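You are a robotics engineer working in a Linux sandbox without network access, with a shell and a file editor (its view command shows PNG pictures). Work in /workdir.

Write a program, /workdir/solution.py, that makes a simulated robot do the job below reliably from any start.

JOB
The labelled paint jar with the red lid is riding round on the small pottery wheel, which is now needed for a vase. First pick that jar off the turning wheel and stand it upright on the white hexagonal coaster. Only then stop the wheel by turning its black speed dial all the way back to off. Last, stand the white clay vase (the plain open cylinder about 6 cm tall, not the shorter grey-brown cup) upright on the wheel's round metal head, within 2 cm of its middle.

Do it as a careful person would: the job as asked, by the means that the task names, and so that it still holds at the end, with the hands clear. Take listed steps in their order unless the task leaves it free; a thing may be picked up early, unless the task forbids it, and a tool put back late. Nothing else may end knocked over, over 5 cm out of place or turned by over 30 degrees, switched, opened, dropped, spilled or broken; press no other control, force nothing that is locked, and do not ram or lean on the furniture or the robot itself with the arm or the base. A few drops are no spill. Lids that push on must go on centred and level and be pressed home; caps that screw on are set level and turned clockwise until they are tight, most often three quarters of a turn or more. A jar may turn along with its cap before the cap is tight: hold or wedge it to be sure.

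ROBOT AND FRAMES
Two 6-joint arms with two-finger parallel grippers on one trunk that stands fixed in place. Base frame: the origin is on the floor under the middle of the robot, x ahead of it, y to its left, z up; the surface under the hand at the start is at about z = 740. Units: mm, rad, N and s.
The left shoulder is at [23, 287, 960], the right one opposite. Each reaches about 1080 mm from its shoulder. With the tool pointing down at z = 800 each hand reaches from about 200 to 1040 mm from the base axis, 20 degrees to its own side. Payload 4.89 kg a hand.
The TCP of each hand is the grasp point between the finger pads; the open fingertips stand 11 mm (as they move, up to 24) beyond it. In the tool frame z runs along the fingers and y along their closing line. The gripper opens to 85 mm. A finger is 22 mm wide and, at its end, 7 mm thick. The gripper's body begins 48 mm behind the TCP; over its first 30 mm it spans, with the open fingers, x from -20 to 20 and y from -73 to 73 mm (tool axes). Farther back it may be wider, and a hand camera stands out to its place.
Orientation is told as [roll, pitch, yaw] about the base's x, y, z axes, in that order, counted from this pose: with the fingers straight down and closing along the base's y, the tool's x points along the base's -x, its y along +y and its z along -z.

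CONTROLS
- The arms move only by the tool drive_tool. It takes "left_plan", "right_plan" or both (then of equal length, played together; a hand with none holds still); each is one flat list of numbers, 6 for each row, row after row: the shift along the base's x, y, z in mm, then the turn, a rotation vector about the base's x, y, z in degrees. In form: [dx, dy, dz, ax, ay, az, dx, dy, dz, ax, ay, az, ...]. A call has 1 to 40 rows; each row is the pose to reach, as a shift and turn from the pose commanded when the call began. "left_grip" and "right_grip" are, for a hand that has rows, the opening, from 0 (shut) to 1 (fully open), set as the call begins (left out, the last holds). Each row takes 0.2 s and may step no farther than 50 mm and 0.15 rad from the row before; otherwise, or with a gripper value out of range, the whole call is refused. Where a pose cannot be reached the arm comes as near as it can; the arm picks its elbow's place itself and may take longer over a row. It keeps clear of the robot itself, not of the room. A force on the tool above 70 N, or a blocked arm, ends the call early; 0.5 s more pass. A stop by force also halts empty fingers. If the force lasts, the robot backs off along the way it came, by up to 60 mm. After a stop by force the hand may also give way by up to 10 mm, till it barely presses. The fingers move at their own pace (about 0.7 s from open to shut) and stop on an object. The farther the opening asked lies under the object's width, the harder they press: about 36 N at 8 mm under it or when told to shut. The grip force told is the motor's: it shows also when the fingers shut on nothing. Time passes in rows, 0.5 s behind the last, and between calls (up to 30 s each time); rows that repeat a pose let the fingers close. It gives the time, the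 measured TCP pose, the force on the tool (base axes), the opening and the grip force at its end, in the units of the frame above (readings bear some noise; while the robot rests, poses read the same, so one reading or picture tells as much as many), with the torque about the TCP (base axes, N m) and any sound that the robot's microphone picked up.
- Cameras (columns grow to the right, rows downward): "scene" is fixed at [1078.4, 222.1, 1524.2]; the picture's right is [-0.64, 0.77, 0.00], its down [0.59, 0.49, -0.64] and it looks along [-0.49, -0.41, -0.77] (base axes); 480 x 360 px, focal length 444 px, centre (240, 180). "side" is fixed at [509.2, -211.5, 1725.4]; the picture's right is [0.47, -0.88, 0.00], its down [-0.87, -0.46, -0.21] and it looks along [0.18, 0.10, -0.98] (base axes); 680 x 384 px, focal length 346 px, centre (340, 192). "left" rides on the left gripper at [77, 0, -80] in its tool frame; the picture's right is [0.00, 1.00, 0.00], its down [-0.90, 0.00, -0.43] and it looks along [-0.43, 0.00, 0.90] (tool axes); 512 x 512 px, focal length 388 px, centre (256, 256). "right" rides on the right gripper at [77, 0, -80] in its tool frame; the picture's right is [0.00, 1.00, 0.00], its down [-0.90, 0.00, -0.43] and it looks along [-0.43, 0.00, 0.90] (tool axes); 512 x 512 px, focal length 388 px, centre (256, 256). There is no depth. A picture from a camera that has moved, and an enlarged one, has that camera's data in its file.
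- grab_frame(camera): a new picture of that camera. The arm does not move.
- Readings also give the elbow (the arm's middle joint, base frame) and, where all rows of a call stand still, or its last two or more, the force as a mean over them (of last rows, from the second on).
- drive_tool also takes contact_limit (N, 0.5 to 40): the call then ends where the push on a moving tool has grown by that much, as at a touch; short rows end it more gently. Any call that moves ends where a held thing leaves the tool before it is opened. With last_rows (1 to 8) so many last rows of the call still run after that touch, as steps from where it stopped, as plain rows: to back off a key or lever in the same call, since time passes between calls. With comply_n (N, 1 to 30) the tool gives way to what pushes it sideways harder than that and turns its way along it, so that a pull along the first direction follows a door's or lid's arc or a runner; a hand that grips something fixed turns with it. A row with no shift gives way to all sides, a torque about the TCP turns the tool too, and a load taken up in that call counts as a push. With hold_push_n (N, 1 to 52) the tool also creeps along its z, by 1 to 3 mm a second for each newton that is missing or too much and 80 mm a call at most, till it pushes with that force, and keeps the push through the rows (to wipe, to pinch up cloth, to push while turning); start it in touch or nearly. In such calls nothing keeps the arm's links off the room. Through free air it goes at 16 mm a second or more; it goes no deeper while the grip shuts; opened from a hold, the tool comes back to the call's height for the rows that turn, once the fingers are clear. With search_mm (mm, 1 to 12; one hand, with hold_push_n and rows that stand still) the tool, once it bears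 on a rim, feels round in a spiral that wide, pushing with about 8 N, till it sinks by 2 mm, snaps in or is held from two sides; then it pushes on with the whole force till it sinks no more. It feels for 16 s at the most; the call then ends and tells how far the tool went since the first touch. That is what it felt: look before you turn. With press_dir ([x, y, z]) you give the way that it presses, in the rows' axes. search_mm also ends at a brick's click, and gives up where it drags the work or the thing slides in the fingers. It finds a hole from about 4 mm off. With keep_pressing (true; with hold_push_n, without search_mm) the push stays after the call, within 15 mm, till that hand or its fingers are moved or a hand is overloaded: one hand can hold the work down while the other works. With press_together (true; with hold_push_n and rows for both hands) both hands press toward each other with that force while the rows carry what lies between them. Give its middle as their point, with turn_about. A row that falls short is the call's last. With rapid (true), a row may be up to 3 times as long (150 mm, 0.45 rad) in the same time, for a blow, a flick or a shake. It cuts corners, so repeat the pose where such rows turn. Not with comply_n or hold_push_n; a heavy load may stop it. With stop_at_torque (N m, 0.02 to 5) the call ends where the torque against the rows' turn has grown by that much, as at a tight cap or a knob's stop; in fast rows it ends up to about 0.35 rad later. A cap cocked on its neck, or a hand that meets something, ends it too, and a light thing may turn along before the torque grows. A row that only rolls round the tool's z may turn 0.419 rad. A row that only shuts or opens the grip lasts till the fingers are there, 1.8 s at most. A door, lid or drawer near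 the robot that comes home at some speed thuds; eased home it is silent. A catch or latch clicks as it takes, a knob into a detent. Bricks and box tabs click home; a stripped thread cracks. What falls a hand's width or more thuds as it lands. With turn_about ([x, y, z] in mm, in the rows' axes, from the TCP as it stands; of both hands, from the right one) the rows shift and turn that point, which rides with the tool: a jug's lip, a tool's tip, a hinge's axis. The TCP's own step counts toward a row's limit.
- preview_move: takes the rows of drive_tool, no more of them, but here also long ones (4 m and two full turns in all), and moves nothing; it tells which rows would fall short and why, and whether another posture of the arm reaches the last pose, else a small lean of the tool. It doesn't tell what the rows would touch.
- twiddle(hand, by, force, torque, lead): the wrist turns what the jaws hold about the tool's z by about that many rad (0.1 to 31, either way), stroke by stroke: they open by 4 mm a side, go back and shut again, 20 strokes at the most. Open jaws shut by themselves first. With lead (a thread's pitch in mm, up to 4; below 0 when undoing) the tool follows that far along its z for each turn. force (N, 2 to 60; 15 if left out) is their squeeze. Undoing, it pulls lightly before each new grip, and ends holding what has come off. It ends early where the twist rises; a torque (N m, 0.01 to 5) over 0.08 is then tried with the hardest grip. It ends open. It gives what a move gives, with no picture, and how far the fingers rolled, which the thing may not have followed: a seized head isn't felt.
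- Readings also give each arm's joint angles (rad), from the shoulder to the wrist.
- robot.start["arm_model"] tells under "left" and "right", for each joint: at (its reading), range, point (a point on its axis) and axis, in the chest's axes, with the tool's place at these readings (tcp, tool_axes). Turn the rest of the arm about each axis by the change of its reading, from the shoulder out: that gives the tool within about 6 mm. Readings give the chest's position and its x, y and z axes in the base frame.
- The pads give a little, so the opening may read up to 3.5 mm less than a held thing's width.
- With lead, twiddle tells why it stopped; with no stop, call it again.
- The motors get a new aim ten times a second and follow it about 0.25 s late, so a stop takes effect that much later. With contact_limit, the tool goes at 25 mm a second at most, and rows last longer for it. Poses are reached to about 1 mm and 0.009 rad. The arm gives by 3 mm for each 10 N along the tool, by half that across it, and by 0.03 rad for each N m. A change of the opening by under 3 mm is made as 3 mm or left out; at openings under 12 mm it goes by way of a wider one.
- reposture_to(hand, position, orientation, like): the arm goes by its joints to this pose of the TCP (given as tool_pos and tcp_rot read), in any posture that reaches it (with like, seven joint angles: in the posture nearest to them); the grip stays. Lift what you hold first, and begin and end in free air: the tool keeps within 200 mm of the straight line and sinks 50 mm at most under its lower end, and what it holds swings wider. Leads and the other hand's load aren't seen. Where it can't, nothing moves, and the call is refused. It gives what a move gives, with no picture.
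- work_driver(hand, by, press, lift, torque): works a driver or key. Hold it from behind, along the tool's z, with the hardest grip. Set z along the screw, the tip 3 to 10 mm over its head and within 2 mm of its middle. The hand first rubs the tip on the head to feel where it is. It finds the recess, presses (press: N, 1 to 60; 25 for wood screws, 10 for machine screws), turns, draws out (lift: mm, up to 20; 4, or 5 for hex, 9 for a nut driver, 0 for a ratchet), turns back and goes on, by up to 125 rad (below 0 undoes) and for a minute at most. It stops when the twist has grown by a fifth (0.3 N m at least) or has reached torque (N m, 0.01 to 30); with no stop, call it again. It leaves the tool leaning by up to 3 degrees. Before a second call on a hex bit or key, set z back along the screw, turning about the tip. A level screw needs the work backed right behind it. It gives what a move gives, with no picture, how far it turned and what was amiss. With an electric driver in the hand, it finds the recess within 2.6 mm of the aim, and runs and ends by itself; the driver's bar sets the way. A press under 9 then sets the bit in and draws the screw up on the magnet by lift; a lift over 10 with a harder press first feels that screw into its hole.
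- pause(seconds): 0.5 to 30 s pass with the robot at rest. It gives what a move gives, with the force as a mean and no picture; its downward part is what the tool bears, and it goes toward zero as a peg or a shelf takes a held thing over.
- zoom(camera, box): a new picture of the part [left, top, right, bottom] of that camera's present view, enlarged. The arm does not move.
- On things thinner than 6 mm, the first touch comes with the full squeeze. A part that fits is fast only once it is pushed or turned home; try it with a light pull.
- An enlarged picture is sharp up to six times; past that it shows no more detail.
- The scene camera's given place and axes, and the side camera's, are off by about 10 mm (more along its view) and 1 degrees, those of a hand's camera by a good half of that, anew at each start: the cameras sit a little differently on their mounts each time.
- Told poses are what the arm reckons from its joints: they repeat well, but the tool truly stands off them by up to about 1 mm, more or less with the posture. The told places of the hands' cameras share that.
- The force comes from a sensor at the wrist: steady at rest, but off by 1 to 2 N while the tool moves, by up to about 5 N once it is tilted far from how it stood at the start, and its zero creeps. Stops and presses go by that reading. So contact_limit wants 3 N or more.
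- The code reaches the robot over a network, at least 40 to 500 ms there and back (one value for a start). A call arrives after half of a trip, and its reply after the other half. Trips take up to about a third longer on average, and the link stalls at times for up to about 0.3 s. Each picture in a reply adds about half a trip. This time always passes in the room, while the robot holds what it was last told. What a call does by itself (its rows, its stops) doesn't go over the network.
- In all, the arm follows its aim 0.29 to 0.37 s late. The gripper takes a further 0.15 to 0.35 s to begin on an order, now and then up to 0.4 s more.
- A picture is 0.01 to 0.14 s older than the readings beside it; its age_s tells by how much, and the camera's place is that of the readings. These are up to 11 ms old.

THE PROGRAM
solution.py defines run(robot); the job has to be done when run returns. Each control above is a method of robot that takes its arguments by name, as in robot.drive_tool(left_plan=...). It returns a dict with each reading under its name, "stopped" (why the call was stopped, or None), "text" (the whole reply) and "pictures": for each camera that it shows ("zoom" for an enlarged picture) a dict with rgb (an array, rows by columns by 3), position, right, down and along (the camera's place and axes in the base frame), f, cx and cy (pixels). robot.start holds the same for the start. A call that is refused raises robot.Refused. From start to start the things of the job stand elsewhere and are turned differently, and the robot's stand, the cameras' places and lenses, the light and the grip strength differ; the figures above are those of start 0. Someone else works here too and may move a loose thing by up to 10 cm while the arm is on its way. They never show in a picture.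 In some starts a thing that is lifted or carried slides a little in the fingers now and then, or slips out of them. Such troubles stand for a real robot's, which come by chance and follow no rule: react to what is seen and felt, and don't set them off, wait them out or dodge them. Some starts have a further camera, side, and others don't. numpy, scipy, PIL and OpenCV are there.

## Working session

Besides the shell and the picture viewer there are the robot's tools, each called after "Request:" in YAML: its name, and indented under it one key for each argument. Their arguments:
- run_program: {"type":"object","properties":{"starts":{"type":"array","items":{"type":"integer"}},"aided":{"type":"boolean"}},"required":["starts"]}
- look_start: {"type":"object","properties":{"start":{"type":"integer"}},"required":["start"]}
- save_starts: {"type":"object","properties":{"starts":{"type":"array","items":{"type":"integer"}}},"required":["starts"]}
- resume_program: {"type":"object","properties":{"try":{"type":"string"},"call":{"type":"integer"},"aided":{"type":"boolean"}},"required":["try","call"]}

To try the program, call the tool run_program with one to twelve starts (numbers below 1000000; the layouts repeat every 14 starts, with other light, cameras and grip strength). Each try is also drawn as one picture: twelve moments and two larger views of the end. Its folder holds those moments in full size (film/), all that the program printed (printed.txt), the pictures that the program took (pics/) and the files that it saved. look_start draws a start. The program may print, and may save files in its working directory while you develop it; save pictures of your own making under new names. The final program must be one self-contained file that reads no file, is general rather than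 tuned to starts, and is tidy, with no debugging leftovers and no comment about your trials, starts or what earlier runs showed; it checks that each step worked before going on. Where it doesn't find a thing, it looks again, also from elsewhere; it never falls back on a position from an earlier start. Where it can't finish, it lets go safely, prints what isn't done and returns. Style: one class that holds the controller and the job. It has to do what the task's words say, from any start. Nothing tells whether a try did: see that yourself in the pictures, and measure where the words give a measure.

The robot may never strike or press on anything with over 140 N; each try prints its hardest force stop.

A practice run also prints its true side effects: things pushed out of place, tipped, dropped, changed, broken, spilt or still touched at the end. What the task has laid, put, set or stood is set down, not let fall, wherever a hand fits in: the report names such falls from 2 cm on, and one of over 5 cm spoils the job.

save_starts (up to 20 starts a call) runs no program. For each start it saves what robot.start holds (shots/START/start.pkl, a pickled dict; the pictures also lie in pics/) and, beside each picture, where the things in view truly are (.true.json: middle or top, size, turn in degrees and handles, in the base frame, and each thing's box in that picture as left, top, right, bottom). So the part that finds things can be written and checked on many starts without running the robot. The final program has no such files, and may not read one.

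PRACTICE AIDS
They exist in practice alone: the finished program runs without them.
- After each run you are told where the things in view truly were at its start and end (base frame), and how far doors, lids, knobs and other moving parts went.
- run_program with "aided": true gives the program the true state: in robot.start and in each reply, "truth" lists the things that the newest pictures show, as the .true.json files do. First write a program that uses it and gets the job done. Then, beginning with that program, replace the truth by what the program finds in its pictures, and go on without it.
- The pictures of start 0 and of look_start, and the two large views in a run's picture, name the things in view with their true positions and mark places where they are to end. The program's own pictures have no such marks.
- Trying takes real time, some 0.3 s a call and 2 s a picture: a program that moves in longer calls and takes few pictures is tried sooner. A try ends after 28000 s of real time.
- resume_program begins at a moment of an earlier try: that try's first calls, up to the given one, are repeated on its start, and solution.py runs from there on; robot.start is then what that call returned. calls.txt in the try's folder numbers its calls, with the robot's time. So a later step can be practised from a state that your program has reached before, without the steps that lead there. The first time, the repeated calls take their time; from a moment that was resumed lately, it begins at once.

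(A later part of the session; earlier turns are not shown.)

```bash
cd /workdir; python dev/rec.py '028_*'; ls; ls tries 2>/dev/null | tail -20
```

```text
== 028_start56
pick set[541 -192 781 10 40 ] pick set[975 -155 883 8 17]
== 028_start57
pick set[501 -34 781 27 40 ] pick set[1009 -48 883 -29 50 ]
== 028_start58
pick set[323 312 781 60 40 ] pick FAIL pick set[700 578 883 25 0 ]
== 028_start59
pick set[789 136 781 -11 40 ] pick FAIL pick set[974 -12 883 -17 35 ]
== 028_start60
pick FAIL nf0.64 nf0.38 nf0.36 nf0.42 nf0.39 F:0.91 [1024.2 139.4 777.7] 61 0.2824994581517361 err [5.2 1.4 -7.3] STAND set[863 113 774 -21 35 ] F:0.91 [857.8 113.7 762.7] 67 -0.1004930554631799 err [-0.2 -1.3 -4.3] STAND set[692 -55 774 -27 35 ] DROP#149 F:0.9 [826.1 28.3 762.3] -101 0.27749473802481894 err [1.1 -1.7 -4.7] STAND F:0.9 [827.7 26.9 762.9] -101 -0.04761238088126574 err [2.7 -2.1 -4.1] STAND F:0.9 [827.1 25.1 763.3] -104 0.0 err [1.1 -2.9 -3.7] STAND set[692 -55 774 -37 -5 ] F:0.91 [694.1 -50.1 762.1] -126 0.04993761694389223 err [3.1 2.9 -3.9] STAND set[863 113 774 -11 35 ] pick set[761 221 781 -5 40 ] pick set[975 -84 883 12 22]
== 028_start61
pick set[370 381 781 68 40 ] DROP#32 MOVED damp clay tile [605. 413. 752.] F:0.9 [540.6 453. 762.1] -90 0.08810347085566433 err [1.6 -4. -4.9] STAND set[471 820 774 57 -65 ] pick set[370 381 781 68 40 ] DROP#76 pick set[370 381 781 68 40 ] pick set[750 579 883 23 0 ]
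== 028_start62
pick DROP#31 FAIL nf0.32 pick MOVED water jug [833. 342. 812.] MOVED water jug [836. 345. 812.] MOVED water jug [788. 314. 813.] MOVED water jug [774. 308. 824.] set[378 394 781 65 40 ] pick set[377 394 781 65 40 ] pick set[701 629 883 29 0 ]
dev
pics
runs
shots
solution.py
start0
```

```bash
cd /workdir; sed -n 1,330p dev/final.py
```

```text
"""Move the paint jar from the turning wheel to the hexagonal coaster, stop the wheel, stand the vase on it.

Lengths are in mm and angles in degrees. A pose is [x, y, z, azimuth, tilt]: the fingers close along a level line
and lean forward from the vertical by the tilt, toward the azimuth. A thing's place is the middle of its top.
"""
import cv2
import numpy as np
from scipy.optimize import least_squares
from scipy.spatial.transform import Rotation

HANDS = ("left", "right")
OTHER = {"left": "right", "right": "left"}
PARKED = {"left": np.array([420.0, 480.0, 1090.0, 0.0, 0.0]), "right": np.array([420.0, -480.0, 1090.0, 0.0, 0.0])}
UP = np.array([0.0, 0.0, 1.0])
FINGERS_DOWN = np.diag([-1.0, 1.0, -1.0])
FULL_OPENING = 85.0
LENS_PLACE = np.array([77.0, 0.0, -80.0])
LENS_AXES = Rotation.from_euler("zy", [90, -25.47], degrees=True).as_matrix()
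AIM = 18.0  # between the fingers' direction and the line of sight to what is looked at
ELBOW_ROOM = 270.0  # how near a hand may come to its shoulder's upright axis or to the parked hand
CHEST_FRONT = 170.0

BENCH = 740.0
CROSSING_HEIGHT, CARRY_HEIGHT = 960.0, 925.0
SURVEY_HEIGHT, SURVEY_RADIUS, SEARCH_HALF = 1030.0, 780.0, 168.0
TOP = {"coaster": 747.0, "wheel": 842.0, "dial": 792.0}
HEIGHT = {"jar": 63.4, "vase": 63.0}
RADIUS = {"jar": 27.0, "vase": 24.0, "coaster": 38.0, "wheel": 60.1, "dial": 15.0}
PROFILE = {"jar": ([0, 13.4, 24, 55, 59.5], [25.5, 25.7, 27, 27, 25.2]),  # depths under the top, radii there
           "vase": ([0, 4, 55, 62.5], [22.5, 23.3, 22.5, 21.3])}
PAN_RADIUS, PAN_TOP = 86.7, 833.5
HOUSING_TOP, HOUSING_HALF = 786.0, (42.0, 88.0)  # the deck round the dial
DIAL_DISTANCE, DIAL_BAR_TOP = 105.0, 805.5
DIAL_OFF = 60.0
GRIP_DEPTH = {"jar": 29.0, "vase": 22.0}
LEAST_TILT = {"jar": 40.0, "vase": 0.0}
TOLERANCE = {"jar": 10.0, "vase": 13.0}
HOVER = dict(back=40.0, up=70.0)
FUNNEL_OPENING = 79.0
OFF_AXIS, PLAY = 7.0, 18.0  # how far from a fallen thing's axis it is gripped, and how much wider the fingers open
TRIES = 10
ROLL = 400.0  # how far from where it was lost a fallen thing is looked for
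SURE = {"jar": 0.88, "vase": 0.8, "coaster": 0.92, "wheel": 0.68, "dial": 0.8, "corners": 0.75,
        "jar body": 0.72, "vase body": 0.85}
LIKELY, POSSIBLE = 0.6, 0.45


class Unfinished(Exception):
    """A step could not be done."""


def heading(angle):
    angle = np.radians(angle)
    return np.stack([np.cos(angle), np.sin(angle), np.zeros_like(angle)], -1)


def bearing(vector):
    return np.degrees(np.arctan2(vector[..., 1], vector[..., 0]))


def wrap(angle):
    return (angle + 180) % 360 - 180


def apart(a, b):
    return np.linalg.norm((a - b)[..., :2], axis=-1)


def unit(vectors):
    return vectors / np.linalg.norm(vectors, axis=-1, keepdims=True)


def at_height(point, z):
    return np.array([point[0], point[1], z])


def combinations(*values):
    return np.stack(np.meshgrid(*values, indexing="ij"), -1).reshape(-1, len(values)).astype(float)


def grid(centre, half, step):
    side = np.arange(-half, half + step / 2, step)
    return centre + combinations(side, side, [0])


def cheapest(choices):
    return min(choices, key=lambda choice: choice[0])


def tool_axes(poses):
    angles = np.asarray(poses)[..., [4, 3]] * [-1, 1]
    return Rotation.from_euler("yz", angles, degrees=True).as_matrix() @ FINGERS_DOWN


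def shifted(poses, back=0.0, up=0.0):
    poses = np.array(poses, float)
    poses[..., :3] += up * UP - back * heading(poses[..., 3])
    return poses


def redness(colours):
    red, green, blue = np.moveaxis(colours, -1, 0)
    return np.minimum(red - green, red - 2 * green + blue)


def whiteness(colours):
    red, _, blue = np.median(np.nan_to_num(colours), axis=1).T
    return np.clip(3.6 * (blue - red) + 0.9 * blue, 0, 1)


class WheelJob:
    def __init__(self, robot):
        self.robot = robot
        self.state = robot.start
        self.arms = {hand: self.measure_arm(hand) for hand in HANDS}
        self.mounts = {hand: (LENS_PLACE, LENS_AXES, 0.0) for hand in HANDS}
        self.wood = {camera: np.median(self.log_colours(picture), axis=(0, 1))
                     for camera, picture in robot.start["pictures"].items()}
        for hand in HANDS:
            self.calibrate(hand, robot.start["pictures"][hand])
        self.overviews = [self.make_view(*item) for item in robot.start["pictures"].items()]
        self.places = {}
        self.hand = None
        self.held = None
        self.blocked = []

    # ---- Reach and clearance ----

    def measure_arm(self, hand):
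        model = self.robot.start["arm_model"][hand]
        chest = np.array(self.robot.start["chest position"])
        points, axes, tcp = model["point"] + chest, np.array(model["axis"]), model["tcp"] + chest
        links = np.cross([points[3] - points[1], points[4] - points[3]], axes[1])
        return dict(base=at_height(points[0], points[1, 2]), span=np.linalg.norm(links, axis=1).sum(),
                    offset=(points[5] - points[0]) @ axes[1], wrist=abs((tcp - points[4]) @ axes[5]),
                    tool=np.linalg.norm(np.cross(tcp - points[5], axes[5])))

    def outward(self, hand, point):
        """The azimuth at which the arm stretches straight toward a point."""
        arm = self.arms[hand]
        sine = arm["offset"] / np.maximum(apart(point, arm["base"]), abs(arm["offset"]))
        return bearing(point - arm["base"]) - np.degrees(np.arcsin(sine))

    def slack(self, hand, poses):
        """How far the poses lie inside the arm's reach."""
        arm = self.arms[hand]
        along = tool_axes(poses)[..., 2]
        wrist = poses[..., :3] - arm["tool"] * along
        across = heading(self.outward(hand, wrist) + 90)
        link = arm["wrist"] * unit(np.cross(along, across))
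        stretch = np.linalg.norm(wrist - link - arm["offset"] * across - arm["base"], axis=-1)
        parked = PARKED[OTHER[hand]][:3]
        inner = np.min([apart(wrist, arm["base"]), apart(wrist, parked), apart(poses[..., :3], parked)], 0)
        return np.min([arm["span"] - stretch, inner - ELBOW_ROOM, wrist[..., 0] - CHEST_FRONT], 0)

    @staticmethod
    def fingertip(opening):
        return np.sqrt(57.5 ** 2 - (opening / 2 - 5.7) ** 2) - 33

    def hull(self, poses, opening):
        """Points on the outside of the fingers, the gripper and its camera."""
        tip, half = self.fingertip(opening), opening / 2
        edges = [((11, half, tip), (11, half, tip - 37)), ((11, half + 7, tip), (13, half + 14, tip - 7)),
                 ((13, half + 14, tip - 7), (14, half + 32, tip - 48)), ((20, 0, -50), (20, half + 20, -50)),
                 ((20, half + 30, -50), (20, 73, -95)), ((38, 0, -95), (27, 27, -95))]
        points = np.vstack([np.linspace(a, b, 4) for a, b in edges])
        camera = np.vstack([np.linspace((40, 15, -95), (86, 15, -84), 4), (97, 15, -107)])
        points = np.vstack([points, points * [-1, 1, 1], camera])
        points = np.vstack([points, points * [1, -1, 1]])
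        return poses[..., None, :3] + points @ np.swapaxes(tool_axes(poses), -1, -2)

    def gaps(self, poses, opening, but):
        """The gaps between the hand and the bench and each known thing, taken as an upright cylinder or cone."""
        points = self.hull(poses, opening)
        shapes = [(place, RADIUS[name], DIAL_BAR_TOP if name == "dial" else place[2], 0)
                  for name, place in self.places.items() if name != but]
        if "dial" in self.places:
            wheel, dial = self.places["wheel"], self.places["dial"]
            shapes += [(wheel, PAN_RADIUS, PAN_TOP, 0.3)]
            shapes += [(dial + shift * np.cross(self.front(dial), UP), 46, HOUSING_TOP, 0) for shift in (-40, 0, 40)]
        gaps = [points[..., 2] - BENCH]
        for centre, radius, top, flare in shapes:
            above = points[..., 2] - top
            beside = apart(points, centre) - radius - flare * np.minimum(above, 0)
            outside = np.hypot(np.maximum(beside, 0), np.maximum(above, 0))
            gaps.append(outside + np.minimum(np.maximum(beside, above), 0))
        return np.min(gaps, -1)

    def strain(self, hand, stages, opening, but, least_gap=1.0):
        """A cost for each choice of a run of poses: infinite where one is out of reach or too near something."""
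        slack = np.min([self.slack(hand, poses) for poses in stages], 0)
        gaps = np.min([self.gaps(poses, opening, but) for poses in stages], 0)
        twist = np.abs(wrap(stages[0][:, 3] - self.outward(hand, stages[0][:, :3])))
        cost = np.abs(stages[0][:, 4]) + 0.15 * twist + 0.04 * np.maximum(35 - slack, 0) ** 2
        cost += (0.3 * np.maximum(20 - gaps, 0) ** 2 + 3000 * (gaps < 1)).sum(0) + (0 if hand == self.hand else 5)
        for pose in self.blocked:
            alike = np.abs(heading(stages[0][:, 3]) @ heading(pose[3])) > 0.75
            cost += 2000 * (alike & (apart(stages[0], pose) < 30))
        return np.where((slack > 6) & (gaps.min(0) > least_gap) & (twist < 100), cost, np.inf)

    # ---- Motion ----

    def frame(self, hand):
        turn = Rotation.from_euler("xyz", self.state[hand + "_tcp_rot"]).as_matrix()
        return np.array(self.state[hand + "_tool_pos"]), turn @ FINGERS_DOWN

    def pose(self, hand):
        position, axes = self.frame(hand)
        azimuth = wrap(bearing(axes[:, 1]) - 90)
        return np.r_[position, azimuth, np.degrees(np.arctan2(axes[:, 2] @ heading(azimuth), -axes[2, 2]))]

    def opening(self, hand):
        return self.state[hand + "_opening"]

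    def send(self, hand, rows, opening=None, **options):
        if opening is not None:
            options[hand + "_grip"] = float(np.clip(opening / FULL_OPENING, 0, 1))
        self.state = self.robot.drive_tool(**{hand + "_plan": np.ravel(rows).tolist()}, **options)
        return self.state["stopped"]

    def follow(self, hand, poses, **options):
        """Run through the poses, one to a row; gives the reason for a stop, or None."""
        position, axes = self.frame(hand)
        for part in np.array_split(poses, (len(poses) - 1) // 40 + 1):
            turns = Rotation.from_matrix(tool_axes(part) @ axes.T).as_rotvec(degrees=True)
            stopped = self.send(hand, np.hstack([part[:, :3] - position, turns]), **options)
            if stopped:
                return stopped
            position, axes = part[-1, :3], tool_axes(part[-1])
        return None

    def bent(self, hand, poses):
        """The poses, moved toward the shoulder or away from it where the reach runs out, in steps that a row allows."""
        nudges = np.pad(2 * heading(self.outward(hand, poses[:, :3])), ((0, 0), (0, 2)))
        for _ in range(100):
            slack = self.slack(hand, poses)
            poses = poses + nudges * (np.sign(self.slack(hand, poses + nudges) - slack) * (slack < 4))[:, None]
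        steps = zip(np.vstack([self.pose(hand), poses]), poses)
        return np.vstack([np.linspace(a, b, int(np.linalg.norm((b - a)[:3]) / 48) + 2)[1:] for a, b in steps])

    def move(self, hand, goals, step=40.0, **options):
        """Go from goal to goal in straight lines, as far as the reach allows, with about this step to a row."""
        poses, start = [], self.pose(hand)
        for goal in goals:
            way = goal - start
            rows = max(np.linalg.norm(way[:3]) / step, np.linalg.norm(way[3:]) / 7.5)
            if rows > 0.02:
                ramp = np.r_[0.5, np.ones(int(np.ceil(rows)) - 1), 0.5]
                poses.extend(start + way * np.cumsum(ramp)[:, None] / ramp.sum())
            start = goal
        return self.follow(hand, self.bent(hand, np.array(poses + [start])), **options)

    def travel(self, hand, goal, **options):
        """Rise, cross over and come down to the goal."""
        start = self.pose(hand)
        height = max(CARRY_HEIGHT if self.held else CROSSING_HEIGHT, start[2], goal[2])
        way = [shifted(start, up=height - start[2]), shifted(goal, up=height - goal[2]), goal]
        return not self.move(hand, way, **options) and np.linalg.norm(self.pose(hand)[:3] - goal[:3]) < 5

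    def set_opening(self, hand, opening):
        self.send(hand, np.zeros((3, 6)), opening=opening)

    def park(self, hand):
        self.travel(hand, PARKED[hand], opening=FULL_OPENING)

    def use(self, hand):
        """Get the other arm out of this one's way."""
        if hand != self.hand:
            self.park(OTHER[hand])
            self.hand = hand

    # ---- Pictures ----

    @staticmethod
    def log_colours(picture):
        return np.log(cv2.GaussianBlur(picture["rgb"].astype(np.float32), (0, 0), 0.6) + 8)

    def make_view(self, camera, picture):
        view = dict(colours=self.log_colours(picture) - self.wood[camera], f=picture["f"],
                    centre=np.array([picture["cx"], picture["cy"]]) - 0.5)
        if camera not in HANDS:
            axes = np.column_stack([picture[axis] for axis in ("right", "down", "along")])
            return dict(view, place=np.array(picture["position"]), axes=axes)
        position, axes = self.frame(camera)
        lens_place, lens_axes, _ = self.mounts[camera]
        return dict(view, place=position + axes @ lens_place, axes=axes @ lens_axes)

    def take_view(self, camera):
        self.state = self.robot.pause(seconds=0.5)
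        picture = self.robot.grab_frame(camera=camera)["pictures"][camera]
        if camera in HANDS and self.opening(camera) > FULL_OPENING - 1:
            self.calibrate(camera, picture)
        return self.make_view(camera, picture)

    def take_close_view(self, hand, view, point, half):
        """An enlarged picture round a point of the hand's present view."""
        half = half * view["f"] / np.linalg.norm(point - view["place"])
        middle = np.clip(self.project(view, point), half, len(view["colours"]) - half)
        box = [int(edge) for edge in np.r_[middle - half, middle + half]]
        return self.make_view(hand, self.robot.zoom(camera=hand, box=box)["pictures"]["zoom"])

    def without(self, view, name):
        """The view with the part that a standing thing covers blanked out."""
        ring = self.places[name] + (RADIUS[name] + 1) * heading(np.arange(0, 360, 15.0))
        outline = cv2.convexHull(self.project(view, np.vstack([ring, ring - HEIGHT[name] * UP])).astype(np.int32))
        return dict(view, colours=cv2.fillConvexPoly(view["colours"].copy(), outline, (np.nan,) * 3))

    @staticmethod
    def project(view, points):
        local = (points - view["place"]) @ view["axes"]
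        return view["centre"] + view["f"] * local[..., :2] / np.maximum(local[..., 2:], 1.0)

    def shows(self, view, points):
        pixels = self.project(view, points)
        return ((pixels > 0) & (pixels < view["colours"].shape[1::-1])).all(-1)

    @staticmethod
    def read(view, pixels):
        """Log colours relative to the bench's wood; NaN outside the picture."""
        flat = pixels.reshape(-1, 2).astype(np.float32)
        sheet = np.resize(flat, (len(flat) // 1000 + 1, 1000, 2))
        colours = cv2.remap(view["colours"], sheet, None, cv2.INTER_LINEAR, borderValue=(np.nan,) * 3)
        return colours.reshape(-1, 3)[:len(flat)].reshape(pixels.shape[:-1] + (3,))

    def sample(self, view, centres, offsets):
        return self.read(view, self.project(view, centres[:, None] + offsets))

    @staticmethod
    def vote(contrast, among=True):
        """From -1 to 1: how much of an outline shows the contrast that it should."""
```

```bash
cd /workdir; sed -n 330,660p dev/final.py
```

```text
        """From -1 to 1: how much of an outline shows the contrast that it should."""
        among = np.broadcast_to(among, contrast.shape)
        return (np.nan_to_num(np.tanh(contrast)) * among).sum(-1) / np.maximum(among.sum(-1), 1)

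    @staticmethod
    def facing(view, centres, normals):
        return (view["place"] - centres) @ normals.T > 0

    def calibrate(self, hand, picture):
        """Find how the camera sits on its mount from the edges of the open fingers."""
        if self.mounts[hand][2] > 0.85:
            return
        edges = [((9.65, 43.8, 9.6), (9.65, 48.4, 9.6), 12), ((-6, 42.8, 11), (6, 42.8, 11), 14),
                 ((-11, 42.8, -23), (-11, 42.8, 4), 24), ((11, 49.45, 5), (11, 49.45, -24), 20),
                 ((11, 44.8, -26.4), (11, 48.4, -26.4), 6)]
        points = np.vstack([np.linspace(a, b, count) for a, b, count in edges])
        tangents = np.vstack([np.tile(np.subtract(b, a), (count, 1)) for a, b, count in edges])
        points, tangents = (np.vstack([half, half * [1, -1, 1]]) for half in (points, tangents))
        view = dict(self.make_view(hand, picture), place=LENS_PLACE, axes=LENS_AXES)

        def mounted(error):
            return dict(view, place=LENS_PLACE + error[:3],
                        axes=LENS_AXES @ Rotation.from_rotvec(error[3:], degrees=True).as_matrix())

        def outline(error):
            pixels, ahead = self.project(mounted(error), np.array([points, points + 0.1 * tangents]))
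            return pixels, unit(ahead - pixels)[:, ::-1] * [1, -1]

        shifts = combinations(*[np.arange(-21, 21.1, 1.5)] * 3)
        pixels, across = self.project(view, points[::2] - shifts[:, None]), 3.5 * outline(np.zeros(6))[1][::2]
        contrast = np.linalg.norm(self.read(view, pixels + across) - self.read(view, pixels - across), axis=-1)
        seen = np.isfinite(contrast)
        votes = self.vote(contrast / 0.5, seen) * (seen.mean(1) > 0.55)
        for _ in range(4):
            shift = shifts[votes.argmax()]
            votes[np.linalg.norm(shifts - shift, axis=1) < 3.5] = 0
            error, quality = self.fit_outline(view, outline, np.r_[shift, 0, 0, 0], np.repeat([6, 0.6], 3))
            if quality > self.mounts[hand][2]:
                self.mounts[hand] = (mounted(error)["place"], mounted(error)["axes"], quality)

    def fit_outline(self, view, outline, guess, spread):
        """Adjust an outline's parameters to the picture's edges; also gives the share of it that lies on them."""
        values = guess
        for reach in (7, 4, 3, 2):
            pixels, normals = outline(values)
            offsets = np.arange(-reach - 0.5, reach + 0.6, 0.25)
            profile = np.exp(self.read(view, pixels[:, None] + offsets[:, None] * normals[:, None]) / 2)
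            contrast = np.nan_to_num(np.linalg.norm(profile[:, 4:] - profile[:, :-4], axis=2))
            edges = pixels + offsets[contrast.argmax(1) + 2, None] * normals
            clear = contrast.max(1) > 0.025

            def misfit(trial):
                return ((outline(trial)[0] - edges) * normals).sum(1)[clear]

            values = least_squares(lambda trial: np.r_[misfit(trial), (trial - guess) / spread], values,
                                   loss="cauchy", f_scale=max(0.5, reach / 5)).x
        seen = np.isfinite(profile).all(axis=(1, 2)).sum()
        return values, (np.abs(misfit(values)) < 1).sum() / max(seen, 0.6 * len(pixels))

    # ---- What the things look like: each score samples a margin inside and outside the thing's outline ----

    def score_jar(self, view, centres, margin):
        out = heading(np.arange(0, 360, 18.0))
        inner = self.sample(view, centres, np.vstack([(25.7 - margin) * out, 10 * out[::4]]))
        outer = self.sample(view, centres, (25.7 + margin) * out)
        near = self.facing(view, centres, out)
        far_edge = self.vote((redness(inner[:, :20]) - redness(outer)) / 0.2, ~near)
        whole_edge = self.vote(np.abs(inner[:, :20] - outer).max(-1) / 0.2)
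        return 0.85 * np.minimum(self.vote(redness(inner) / 0.2), far_edge) + 0.15 * whole_edge

    def coaster_step(self, view, centres, inner, outer, out):
        """The vote for white at the inner points and none at the outer ones, and the share of them that is in view."""
        foot = (TOP["coaster"] - BENCH) * self.facing(view, centres, out)[..., None] * UP
        step = self.sample(view, centres, inner) - self.sample(view, centres, outer - foot)
        seen = np.isfinite(step[..., 0])
        return self.vote(np.minimum(step[..., 2] / 0.12, (step[..., 2] - step[..., 0]) / 0.08), seen), seen.mean(1)

    def score_coaster(self, view, centres, margin):
        scores = []
        for turn in np.arange(0, 60, 3 * margin):
            sides = np.repeat(np.arange(0, 360, 60.0), 3) + turn
            out = heading(sides)
            edge = 33.5 * out + np.tile([-13, 0, 13], 6)[:, None] * heading(sides + 90)
            vote, seen = self.coaster_step(view, centres, edge - margin * out, edge + margin * out, out)
            scores.append(vote * np.minimum(seen / 0.55, 1))
        return np.max(scores, 0)

    def score_corners(self, view, centre):
        """High for a hexagon, which reaches farther at its corners than at its sides; low for a round coaster."""
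        scores = []
        for turn in np.arange(0, 60, 3.0):
            sides = np.repeat(np.arange(0, 360, 60.0), 2) + turn
            out, corners = heading(sides), heading(sides + np.tile([-30, 30], 6))
            scores.append(self.coaster_step(view, grid(centre, 2, 0.5), 36.3 * corners, 35.3 * out, out)[0])
        return np.max(scores)

    def score_vase(self, view, centres, margin):
        out = heading(np.arange(0, 360, 20.0))
        rim = self.sample(view, centres, 20.8 * out)
        hole = self.sample(view, centres, (18.3 - margin) * out)
        outer = self.sample(view, centres, (23.5 + margin) * out)
        ring = self.vote((rim - hole).mean(-1) / 0.15)
        far_edge = self.vote(np.abs(rim - outer).max(-1) / 0.12, ~self.facing(view, centres, out))
        return (0.75 * ring + 0.25 * far_edge) * whiteness(rim)

    def score_wheel(self, view, centres, margin):
        out = heading(np.arange(0, 360, 10.0))
        head, pan = (self.sample(view, centres, (radius - margin) * out + rise * UP)
                     - self.sample(view, centres, (radius + margin) * out + rise * UP)
                     for radius, rise in ((RADIUS["wheel"], 0), (PAN_RADIUS, PAN_TOP - TOP["wheel"])))
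        return 0.6 * self.vote(head[..., 0] / 0.15) + 0.4 * self.vote(np.abs(pan).max(-1) / 0.15)

    def score_dial(self, view, centres, margin):
        out = heading(np.arange(0, 360, 10.0))
        near = self.facing(view, centres, out)
        foot = (TOP["dial"] - HOUSING_TOP) * near[..., None] * UP
        inner = self.sample(view, centres, (RADIUS["dial"] - margin) * out - foot)
        outer = self.sample(view, centres, (RADIUS["dial"] + margin) * out - foot)
        dark = self.vote(-self.sample(view, centres, 9 * out[::3])[..., 0] / 0.3)
        return 0.8 * self.vote((outer - inner)[..., 0] / 0.5, near | (out @ self.front(centres[0]) > 0)) + 0.2 * dark

    @staticmethod
    def surface(view, name, tops, axis, angles, depths, swell=0.0):
        """Points on the side of the jar or the vase; angles count round its axis from where it faces the camera."""
        toward = unit(np.cross(np.cross(axis, view["place"] - tops), axis))
        out = heading(angles)[..., :2] @ np.stack([toward, np.cross(axis, toward)], 1)
        return tops[:, None] + (np.interp(depths, *PROFILE[name]) + swell)[:, None] * out - depths[:, None] * axis

    def ring(self, view, name, tops, axis, depth):
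        """The colours across the near side of the jar or the vase, at one depth under its top."""
        points = self.surface(view, name, tops, axis, np.linspace(-50, 50, 7), np.full(7, depth))
        return self.read(view, self.project(view, points))

    def silhouette(self, view, name, tops, axis, swell):
        """The colours along the top, the foot and the flanks of the jar or the vase."""
        length, sight = PROFILE[name][0][-1], view["place"] - tops
        above, beside = (sight @ axis)[:, None], np.linalg.norm(np.cross(sight, axis), axis=1, keepdims=True)
        arc, ones, depths = np.linspace(-60, 60, 6), np.ones(6), np.array([3, 10, 27, 36, 45, 54])
        flank = np.degrees(np.arccos(np.minimum(RADIUS[name] / beside, 1))) * ones
        far_foot = (above < -length) & (name == "jar")  # The vase's underside is no whiter than the bench.
        angles = np.hstack([arc + 180 * (above > 0), arc + 180 * far_foot, flank, -flank])
        depths = np.r_[-swell * ones, (length + swell) * ones, depths, depths]
        return self.read(view, self.project(view, self.surface(view, name, tops, axis, angles, depths, swell)))

    def score_held_jar(self, view, tops):
        lid, gap, collar, neck, foot, below = (redness(self.ring(view, "jar", tops, UP, depth))
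                                               for depth in (11.6, 14, 16.3, 19.2, 56.3, 59.8))
        return self.vote(np.hstack([(lid - gap) / 0.3, (collar - np.maximum(gap, neck)) / 0.3, (foot - below) / 0.15]))

    def score_body(self, view, name, tops, axis, margin):
        inner, outer = (self.silhouette(view, name, tops, axis, swell) for swell in (-margin, margin))
        step = inner - outer
        if name == "vase":
            whiter = np.maximum(step[..., 2] / 0.15, (step[..., 2] - step[..., 0]) / 0.06)
            sides = self.vote(whiter.reshape(-1, 4, 6))
            body = np.hstack([self.ring(view, name, tops, axis, depth) for depth in (6, 31, 56)])
            return (sides.mean(1) + sides.min(1)) / 2 * whiteness(body)
        upper, lower, neck = (redness(self.ring(view, name, tops, axis, depth)) for depth in (3, 10, 21))
        lid = self.vote(np.hstack([upper, lower, np.minimum(upper, lower) - neck]) / 0.2)
        return (lid + self.vote(np.abs(step).max(-1) / 0.2 - 0.3)) / 2

    def score_lid(self, view, middle, axis):
        """Above zero if the axis points to the jar's lid, judged by the end that is in view."""
        sight = unit(view["place"] - middle)
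        facing, across = sight @ axis, unit(np.cross(axis, sight))
        ends = grid(middle + np.sign(facing) * HEIGHT["jar"] / 2 * axis, 2, 1.0)
        out = heading(np.arange(0, 360, 20.0))[:, :2] @ np.array([across, np.cross(axis, across)])
        return facing ** 3 * self.vote((redness(self.sample(view, ends, 14 * out)) - 0.33) / 0.2).mean()

    def front(self, point):
        return heading(bearing(point - self.places["wheel"]))

    def search(self, view, name, cells, count=1):
        """The best matches for a thing among the cells, as (score, place)."""
        score = getattr(self, "score_" + name)
        cells = cells[self.shows(view, cells)]
        if not len(cells):
            return [(0.0, None)]
        scores = np.concatenate([score(view, part, 3.2) for part in np.array_split(cells, len(cells) // 4000 + 1)])
        matches = []
        for _ in range(count):
            peak = cells[scores.argmax()]
            scores[apart(cells, peak) < 35] = -1
            near = grid(peak, 4.5, 0.5)
            rough, sharp = score(view, near, 3.2), score(view, near, 1.5)
            both = rough + sharp
            matches.append((rough.max(), near[both > both.max() - 0.03].mean(0)))
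        return sorted(matches, key=lambda match: -match[0])

    def search_body(self, views, name, middles, axes, margin):
        """The best match for a thing that may rest any way up: the score, its middle and its axis."""
        scores = np.mean([[self.score_body(view, name, middles + HEIGHT[name] / 2 * axis, axis, margin)
                           for axis in axes] for view in views], 0)
        axis, middle = np.unravel_index(scores.argmax(), scores.shape)
        return scores.max(), middles[middle], axes[axis]

    def pointer_angle(self, view, dial):
        """The bearing of the white line on the dial's bar, and how clearly it shows."""
        angles = np.arange(0, 360, 1.0)
        line = np.linspace(5, 12, 8)[:, None, None] * heading(angles)
        centres = grid(at_height(dial, DIAL_BAR_TOP), 1.5, 0.5)
        middle, left, right = (self.sample(view, centres, (line + side * heading(angles + 90)).reshape(-1, 3))[..., 1]
                               for side in (0, 2.2, -2.2))
        contrast = np.nan_to_num(middle - np.maximum(left, right)).reshape(len(centres), len(line), -1).mean(1)
        weights = np.maximum(contrast - 0.85 * contrast.max(), 0).sum(0)
        return bearing(weights @ heading(angles)), contrast.max()

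    # ---- Finding things ----

    def levelled(self, name, points):
        """The points at the height that the thing's top has if it stands there."""
        heights = np.full(points.shape[:-1], TOP.get(name, BENCH))
        if name in HEIGHT and "dial" in self.places:
            front = self.front(self.places["dial"])
            offsets = (points - self.places["dial"]) @ np.column_stack([front, np.cross(UP, front)])
            heights[(np.abs(offsets) < HOUSING_HALF).all(-1)] = HOUSING_TOP
            for support in ("coaster", "wheel"):
                heights[apart(points, self.places[support]) < RADIUS[support] - 4] = TOP[support]
        return points + (heights + HEIGHT.get(name, 0) - points[..., 2])[..., None] * UP

    def viewpoint(self, hand, point, height, azimuth=None, least_slant=12, radius=np.inf):
        """The cost, the hand and a pose at this height that looks at the point as steeply as the reach allows."""
        outward = self.outward(hand, point)
        azimuth = outward if azimuth is None else outward + wrap(azimuth - outward)
        poses = combinations([0], [0], [0], azimuth + np.arange(-90, 91, 10), np.arange(least_slant - AIM, 50, 3))
        axes = tool_axes(poses)
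        lens, sight = axes @ LENS_PLACE, axes @ [-np.sin(np.radians(AIM)), 0, np.cos(np.radians(AIM))]
        poses[:, :3] = point - lens - sight * ((point[2] - height - lens[:, 2]) / sight[:, 2])[:, None]
        cost = poses[:, 4] + 0.4 * np.abs(poses[:, 3] - azimuth) + (0 if hand == self.hand else 15)
        twist = np.abs(poses[:, 3] - outward)
        cost[(self.slack(hand, poses) < 15) | (twist > 100) | (np.hypot(*poses[:, :2].T) > radius)] = np.inf
        return cost.min(), hand, poses[cost.argmin()]

    def look_at(self, point, height, **wishes):
        """Aim a hand's camera at the point; gives its view, or None if no hand gets there."""
        cost, hand, pose = cheapest(self.viewpoint(hand, point, height, **wishes) for hand in HANDS)
        if np.isinf(cost):
            return None
        self.use(hand)
        self.travel(hand, pose, opening=FULL_OPENING)
        return self.take_view(hand)

    def spot(self, view, name, point, half=SEARCH_HALF):
        """Note the thing's place if the view clearly shows it at the point, or all of it somewhere round there."""
        cells = self.levelled(name, grid(point, half, 3.0))
        whole = self.shows(view, cells[:, None] + RADIUS[name] * heading(np.arange(0, 360, 45.0))).all(1)
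        for score, place in self.search(view, name, cells[whole | (apart(cells, point) < 15)], count=2):
            if score > SURE[name] and (name != "coaster" or self.score_corners(view, place) > SURE["corners"]):
                self.places[name] = place
                return True
        return False

    def hints(self, name):
        """Rough places for a thing in the wide views, best first. The wheel gives itself away by the red lid."""
        cells = self.levelled(name, grid(np.array([700.0, 100.0, 0.0]), 700, 3.0))
        if name == "wheel":
            name, cells = "jar", cells + HEIGHT["jar"] * UP
        matches = [match for view in self.overviews for match in self.search(view, name, cells, count=3)]
        return [place for score, place in sorted(matches, key=lambda match: -match[0])[:6] if score > POSSIBLE]

    def where_to_look(self, name):
        """The last known place, the hints, new hints with the arms out of the way, then the bench piece by piece."""
        if name in self.places:
            yield self.places[name]
        else:
            yield from self.hints(name)
        self.park(self.hand or "left")
        self.overviews = [self.take_view(camera) for camera in self.wood if camera not in HANDS]
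        yield from self.hints(name)
        for x, side in ((400, 1), (620, -1), (840, 1), (1060, -1)):
            yield from (np.array([x, y, 0.0]) for y in np.arange(-400, 701, 220)[::side])

    def views_of(self, name):
        """Views to look for a thing in, with the points they aim at: a close one where it last was, then high ones."""
        if name in self.places:
            point = self.places[name]
            view = self.look_at(point, max(point[2] + 120, CROSSING_HEIGHT))
            if view:
                yield view, point
        tried = []
        for point in self.where_to_look(name):
            if all(apart(point, other) > 60 for other in tried):
                tried.append(point)
                view = self.look_at(self.levelled(name, point), SURVEY_HEIGHT, radius=SURVEY_RADIUS)
                if view:
                    yield view, point

    def find(self, name):
        if not any(self.spot(view, name, point) for view, point in self.views_of(name)):
            raise Unfinished(f"the {name} was not found")

    def find_fallen(self, view, name, point):
        """If the view suggests that the thing has fallen near the point, measure its middle and axis from two sides."""
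        middles = self.levelled(name, grid(point, SEARCH_HALF + 40, 4.0)) - HEIGHT[name] / 2 * UP
        axes = np.vstack([heading(np.arange(0, 360, 15.0)), UP, -UP])
        score, middle, axis = self.search_body([view], name, middles[self.shows(view, middles)], axes, 4)
        if score < POSSIBLE:
            return None
        slanted = (self.look_at(middle, 1000, azimuth=bearing(axis) + end, least_slant=40) for end in (0, 180))
        views = list(filter(None, slanted))
        if len(views) < 2 or score > 0.85:
            views.append(view)
        for half, lean in ((24, 0.25), (9, 0.12), (4, 0.05), (2, 0)):
            middles = middle + combinations(*[np.linspace(-half, half, 11)] * 3)
            middles = middles[middles[:, 2] > BENCH + RADIUS[name] - 5]
            score, middle, axis = self.search_body(views, name, middles, axes, 2.4 + half / 15)
            if score < (LIKELY if lean else SURE[name + " body"]):
                return None
            if name == "jar" and sum(self.score_lid(view, middle, axis) for view in views) < 0:
                axis = -axis
            axes = unit(axis + np.unique(combinations(*[[-lean, 0, lean]] * 3), axis=0))
            if name == "vase":
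                axes = np.vstack([axes, -axes])
        axis = np.sign(axis[2]) * UP if abs(axis[2]) > 0.7 else heading(bearing(axis))
        self.places[name] = middle + (HEIGHT[name] / 2 if axis[2] else RADIUS[name]) * UP
        return middle, axis

    def locate(self, name):
        """Find the jar or the vase; gives the view that shows it and, unless it is upright, its middle and axis."""
        for view, point in self.views_of(name):
            if self.spot(view, name, point):
                return view, None
            fallen = apart(point, self.places[name]) < ROLL and self.find_fallen(view, name, point)
            if fallen:
                return view, None if fallen[1] @ UP > 0.5 else fallen
        raise Unfinished(f"the {name} was not found")

    def read_dial(self):
        """Measure the dial's place; gives how far it has to turn, anticlockwise from above, to be off."""
        wheel, known = self.places["wheel"], self.places.get("dial")
        toward = bearing(wheel - known) if known is not None else np.mean([self.outward(hand, wheel) for hand in HANDS])
```

```bash
cd /workdir; sed -n 660,1000p dev/final.py
```

```text
        toward = bearing(wheel - known) if known is not None else np.mean([self.outward(hand, wheel) for hand in HANDS])
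        cells = grid(at_height(wheel, TOP["dial"]), 120, 2.0)
        cells = cells[np.abs(apart(cells, wheel) - DIAL_DISTANCE) < 8]
        for azimuth in toward + np.array([0, -35, 35, -70, 70]):
            point = at_height(wheel - 90 * heading(azimuth), TOP["dial"])
            view = self.look_at(point, CROSSING_HEIGHT + 20, azimuth=azimuth, least_slant=25)
            score, dial = self.search(view, "dial", cells)[0] if view else (0, None)
            if score > SURE["dial"]:
                close = self.take_close_view(self.hand, view, dial, 40)
                dial = self.search(close, "dial", grid(dial, 4, 1.0))[0][1]
                angle, clarity = self.pointer_angle(close, dial)
                if clarity > 0.3:
                    self.places["dial"] = dial
                    return wrap(bearing(wheel - dial) + DIAL_OFF - angle)
        raise Unfinished("the dial was not found")

    def free_spot(self, name, cost_of):
        """The least costly bare piece of bench in front of the wheel to stand a thing on."""
        front = self.front(self.places["dial"])
        offsets = combinations([220, 280, 340], np.arange(-240, 241, 60)) @ np.array([front, np.cross(UP, front)])
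        spots = [spot for spot in self.levelled(name, self.places["wheel"] + offsets)
                 if min(apart(spot, place) for place in self.places.values()) > 110]
        costs = [cost_of(spot) for spot in spots]
        for cost, spot in sorted(zip(costs, spots), key=lambda choice: choice[0]):
            view = self.look_at(spot, SURVEY_HEIGHT) if np.isfinite(cost) else None
            if view:
                red, green, blue = self.sample(view, grid(at_height(spot, BENCH), 50, 4.0), 0)[:, 0].T
                wooden = (np.abs(blue - red) < 0.15) & (np.abs(green - np.median(green)) < 0.35)
                if wooden.mean() > 0.97 and np.median(green) > -0.5:
                    return spot
        raise Unfinished(f"no hand can bring the {name} to its place")

    # ---- Picking up and setting down ----

    def grip_pose(self, hand, name, place, tilt, twists=range(-95, 96, 5)):
        """The cost of the best pose with this tilt that holds a thing whose top is at the place, and that pose."""
        azimuths = self.outward(hand, place) + np.array(twists)
        poses = combinations(*(place - GRIP_DEPTH[name] * UP)[:, None], azimuths, [tilt])
        stages = [poses, shifted(poses, up=30), shifted(poses, back=HOVER["back"]), shifted(poses, **HOVER)]
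        cost = self.strain(hand, stages, FULL_OPENING, but=name)
        return cost.min(), poses[cost.argmin()]

    def plan(self, name, source, target):
        """The cost, the hand and its poses to take a thing that stands at the source and stand it at the target."""
        choices = []
        for hand in HANDS:
            for tilt in np.arange(LEAST_TILT[name], 56, 2.5):
                taking, start = self.grip_pose(hand, name, source, tilt)
                setting, end = self.grip_pose(hand, name, target, tilt)
                choices.append((taking + setting, hand, start, end))
        return cheapest(choices)

    def fallen_grips(self, hand, name, middle, axis):
        """The poses that take a fallen thing by its sides or by its ends, each with its cost and the opening for it."""
        outward, girth = self.outward(hand, middle), 2 * RADIUS[name]
        if axis[2]:
            poses = combinations(*middle[:, None], outward + np.arange(-90, 91, 15), [40, 50])
            ways = [(shifted(poses, back=OFF_AXIS), girth, 0)]
        else:
            # A thing that lies higher than the bench lies among others, and has most likely rolled against one.
            crowded = 1500 * (middle[2] > BENCH + RADIUS[name] + 4)
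            grips = [(HEIGHT[name] / 2 - GRIP_DEPTH[name], 0, girth, crowded), (20, 0, girth, crowded + 50),
                     (0, 90, HEIGHT[name], 0)]
            ways = [(combinations(*(middle + along * axis + OFF_AXIS * UP)[:, None],
                                  outward + wrap(bearing(axis) - outward + np.array([turn, turn + 180])),
                                  np.arange(-65, 56, 10)), width, extra) for along, turn, width, extra in grips]
        for poses, width, extra in ways:
            costs = extra + self.strain(hand, [poses, shifted(poses, up=70)], width + PLAY, but=name, least_gap=-12)
            yield from ((cost, hand, pose, width + PLAY) for cost, pose in zip(costs, poses) if cost < np.inf)

    def plan_raising(self, name, axis, grips, target):
        """The best of the grips to stand a fallen thing at the target, or else to lay it there crosswise."""
        laid = target + (GRIP_DEPTH[name] + RADIUS[name] + OFF_AXIS - HEIGHT[name]) * UP
        choices = [(np.inf,)]
        for cost, hand, start, opening in grips:
            ahead = round(heading(start[3]) @ axis)
            if ahead and abs(start[4] + 90 * ahead) < 70:
                setting, end = self.grip_pose(hand, name, target, start[4] + 90 * ahead)
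            else:
                twists = (-80, 80) if ahead or axis[2] else (-10, 10)
                setting, end = self.grip_pose(hand, name, laid, start[4] + 90 * axis[2], twists)
                cost += 1000
            choices.append((cost + setting, hand, start, end, opening))
        return cheapest(choices)

    def holds(self):
        return 40 < self.opening(self.hand) < 65

    def circles(self, name):
        return name == "jar" and self.places[name][2] > TOP["wheel"] + HEIGHT[name] / 2

    def let_go(self):
        """Open the fingers and draw the hand back and up."""
        self.set_opening(self.hand, FULL_OPENING)
        self.held = None
        pose = self.pose(self.hand)
        self.move(self.hand, [shifted(pose, back=10, up=40), shifted(pose, **HOVER)], step=20)

    def grasp(self, name, way, opening=FULL_OPENING, step=5.0):
        """Bring the fingers round a thing along the way, with this step on its last leg; grip it and lift it."""
        hand = self.hand
        if (self.move(hand, way[:-1], step=5, opening=opening, contact_limit=8)
                or self.move(hand, way[-1:], step=step, contact_limit=8)):
            self.blocked.append(way[-1])
            self.move(hand, [shifted(self.pose(hand), up=2)])
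        if np.linalg.norm((self.pose(hand) - way[-1])[:3]) < 15:
            self.set_opening(hand, 0)
        if self.holds():
            self.held, self.blocked = name, []
            pose, width = self.pose(hand), self.opening(hand)
            self.move(hand, [shifted(pose, up=30)], step=10)
            if self.opening(hand) > width - 1.4:
                return True
            if self.holds():  # It has slid to a narrower part: put it back.
                self.lower(pose)
        self.let_go()
        return False

    def last_look(self, name, pose):
        """How far a standing thing or the wheel is seen to be from its noted place; None if it is not there."""
        view, expected = self.take_view(self.hand), self.places[name]
        rises = np.arange(-6, 22, 1.5) if name in HEIGHT else [0]
        offsets = combinations(np.arange(-9, 10, 3), rises) @ np.array([heading(pose[3] + 90), UP])
        if name == "jar":  # Seen at so low an angle the lid's top may glare, so the jar's side is matched.
            middle = expected - HEIGHT[name] / 2 * UP
            score, seen, _ = self.search_body([view], name, middle + offsets, [UP], 2.4)
            return seen - middle if score > SURE["jar body"] else None
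        score, seen = self.search(view, name, expected + offsets)[0]
        return seen - expected if score > LIKELY else None

    def pick(self, name, hand, pose):
        """Check that a standing thing, or the wheel that it circles on, is still in its place, and grasp it."""
        circling = self.circles(name)
        self.use(hand)
        if not self.travel(hand, shifted(pose, **HOVER), opening=FULL_OPENING):
            return False
        error = self.last_look("wheel" if circling else name, pose)
        if error is None:
            return False
        pose[:3] += error / 2
        if not circling:
            return self.grasp(name, [shifted(pose, up=40), pose])
        # The fingers creep in from outside the jar's circle, so that each round nudges it toward the wheel's middle.
        outside = shifted(pose, back=apart(self.places[name], self.places["wheel"]) + 45)
        return self.grasp(name, [shifted(outside, up=50), outside, shifted(pose, back=3)], FUNNEL_OPENING, step=0.3)

    def seat(self, view):
        """Measure where the held jar's top is; gives how far that lies ahead of the TCP and above it."""
        pose = self.pose(self.hand)
        axes = np.array([heading(pose[3]), UP])
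        offsets = combinations(np.arange(-30, 31, 1.0), GRIP_DEPTH["jar"] + np.arange(-42, 9, 0.5))
        scores = self.score_held_jar(view, pose[:3] + offsets @ axes)
        best = scores > scores.max() - 0.04
        offset = offsets[best].mean(0) if scores.max() > LIKELY else np.array([0.0, GRIP_DEPTH["jar"]])
        self.places["jar"] = pose[:3] + offset @ axes
        return offset

    def check_coaster(self, view):
        """Note the coaster's place anew if the view shows it beside the jar."""
        self.spot(self.without(view, "jar"), "coaster", self.places["coaster"], 120)

    def aim_jar(self, pose):
        """Correct the pose over the coaster for where that now lies and for how the jar sits in the fingers."""
        view = self.take_view(self.hand)
        ahead, above = self.seat(view)
        self.check_coaster(view)
        cost, aim = self.grip_pose(self.hand, "jar", self.places["coaster"] + HEIGHT["jar"] * UP, pose[4])
        return shifted(aim if np.isfinite(cost) else pose, back=ahead, up=GRIP_DEPTH["jar"] - above)

    def carry(self, pose):
        """Bring the held thing over the pose, unless it is close by; gives whether it is still held."""
        for _ in range(3):
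            near = np.linalg.norm(pose - self.pose(self.hand)) < 80
            if near or not self.holds() or self.travel(self.hand, shifted(pose, up=50)):
                return self.holds()
        raise Unfinished(f"the {self.held} could not be carried to its place")

    def lower(self, pose):
        self.move(self.hand, [pose], step=1.6, contact_limit=4)

    def set_down(self, name, pose):
        """Carry the held thing to the pose, lower it until it touches and let go."""
        if self.carry(pose) and name == "jar" and apart(pose[:3], self.places["coaster"]) < 1:
            pose = self.aim_jar(pose)
        if self.carry(pose):
            if not self.move(self.hand, [shifted(pose, up=25), shifted(pose, up=12)], step=5, contact_limit=6):
                self.lower(shifted(pose, up=-45))
        self.places[name] = self.levelled(name, self.pose(self.hand)[:3])
        self.let_go()

    def stand_up(self, name, middle, axis):
        """Bring a thing that has fallen over to a bare piece of bench and, if the grip allows, stand it up there."""
        grips = [grip for hand in HANDS for grip in self.fallen_grips(hand, name, middle, axis)]
        target = self.free_spot(name, lambda spot: self.plan_raising(name, axis, grips, spot)[0])
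        _, hand, start, end, opening = self.plan_raising(name, axis, grips, target)
        self.use(hand)
        if self.travel(hand, shifted(start, up=70)) and self.grasp(name, [shifted(start, up=45), start], opening):
            self.set_down(name, end)

    def bring(self, name, target):
        """Move a standing thing to the target, or part of the way if no single grip reaches both places."""
        source = self.places["wheel"] + HEIGHT[name] * UP if self.circles(name) else self.places[name]
        cost, hand, start, end = self.plan(name, source, target)
        if np.isinf(cost):
            stop = self.free_spot(name, lambda via: self.plan(name, source, via)[0] + self.plan(name, via, target)[0])
            _, hand, start, end = self.plan(name, source, stop)
        if self.pick(name, hand, start):
            self.set_down(name, end)

    def is_on(self, view, name, support):
        if name == "jar" and apart(self.places[name], self.places[support]) < 60:
            self.check_coaster(view)
        return apart(self.places[name], self.places[support]) < TOLERANCE[name]

    def transfer(self, name, support):
        """Work on a thing until a picture shows it upright on the middle of its support."""
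        for _ in range(TRIES):
            view, fallen = self.locate(name)
            if fallen:
                self.stand_up(name, *fallen)
            elif self.is_on(view, name, support):
                return
            else:
                self.bring(name, self.places[support] + HEIGHT[name] * UP)
        raise Unfinished(f"the {name} is not on the middle of the {support}")

    # ---- The dial ----

    def dial_poses(self, azimuths, tilts):
        """Poses with the fingertips astride the dial's bar, leaning away from the wheel's pan."""
        poses = combinations(*self.places["dial"][:, None], azimuths, tilts)
        axes = tool_axes(poses)
        poses[:, :3] += (3.5 - 11 * axes[:, 2, :1]) * UP - self.fingertip(8) * axes[..., 2]
        return shifted(poses, back=5)

    def turn_dial(self, turn):
        off = bearing(self.places["wheel"] - self.places["dial"]) + DIAL_OFF
        tilts = np.arange(25, 56, 2.5)
        stages = [self.dial_poses([azimuth], tilts) for azimuth in np.linspace(off - turn, off, 5)]
        stages.append(shifted(stages[0], back=30, up=40))
        costs = np.array([self.strain(hand, stages, 12, but="dial") for hand in HANDS])
        if np.isinf(costs.min()):
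            raise Unfinished("no hand can turn the dial")
        side, choice = np.unravel_index(costs.argmin(), costs.shape)
        hand = HANDS[side]
        self.use(hand)
        if self.travel(hand, stages[-1][choice], opening=24):
            if not self.move(hand, [stages[0][choice]], step=4, contact_limit=6):
                self.set_opening(hand, 0)
                azimuths = np.r_[np.arange(off - turn, off - 10, 4), np.arange(off - min(turn, 8), off + 3, 1.5)]
                self.follow(hand, self.dial_poses(azimuths, [tilts[choice]]), stop_at_torque=0.3)
                self.set_opening(hand, 15)
            self.move(hand, [shifted(self.pose(hand), back=35, up=35)], step=10)

    def stop_wheel(self):
        for _ in range(TRIES):
            turn = self.read_dial()
            if turn < 4:
                return
            self.turn_dial(turn)
        raise Unfinished("the dial is not at off")

    # ---- The job ----

    def move_jar(self):
        for name in ("vase", "coaster", "wheel"):
            self.find(name)
        self.read_dial()
        self.find("wheel")
        self.places["jar"] = self.places["wheel"] + HEIGHT["jar"] * UP
        self.transfer("jar", "coaster")

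    def run(self):
        steps = [("standing the jar on the coaster", self.move_jar),
                 ("stopping the wheel", self.stop_wheel),
                 ("standing the vase on the wheel", lambda: self.transfer("vase", "wheel")),
                 ("the last check of the jar", lambda: self.transfer("jar", "coaster"))]
        try:
            while steps:
                steps[0][1]()
                steps.pop(0)
        except (Unfinished, self.robot.Refused) as reason:
            print(f"Not done: {', '.join(text for text, _ in steps)} ({reason}).")
        if self.held:
            pose = self.pose(self.hand)
            self.lower(shifted(pose, up=BENCH - pose[2]))
            self.let_go()
        self.park(self.hand or "left")


def run(robot):
    WheelJob(robot).run()
```

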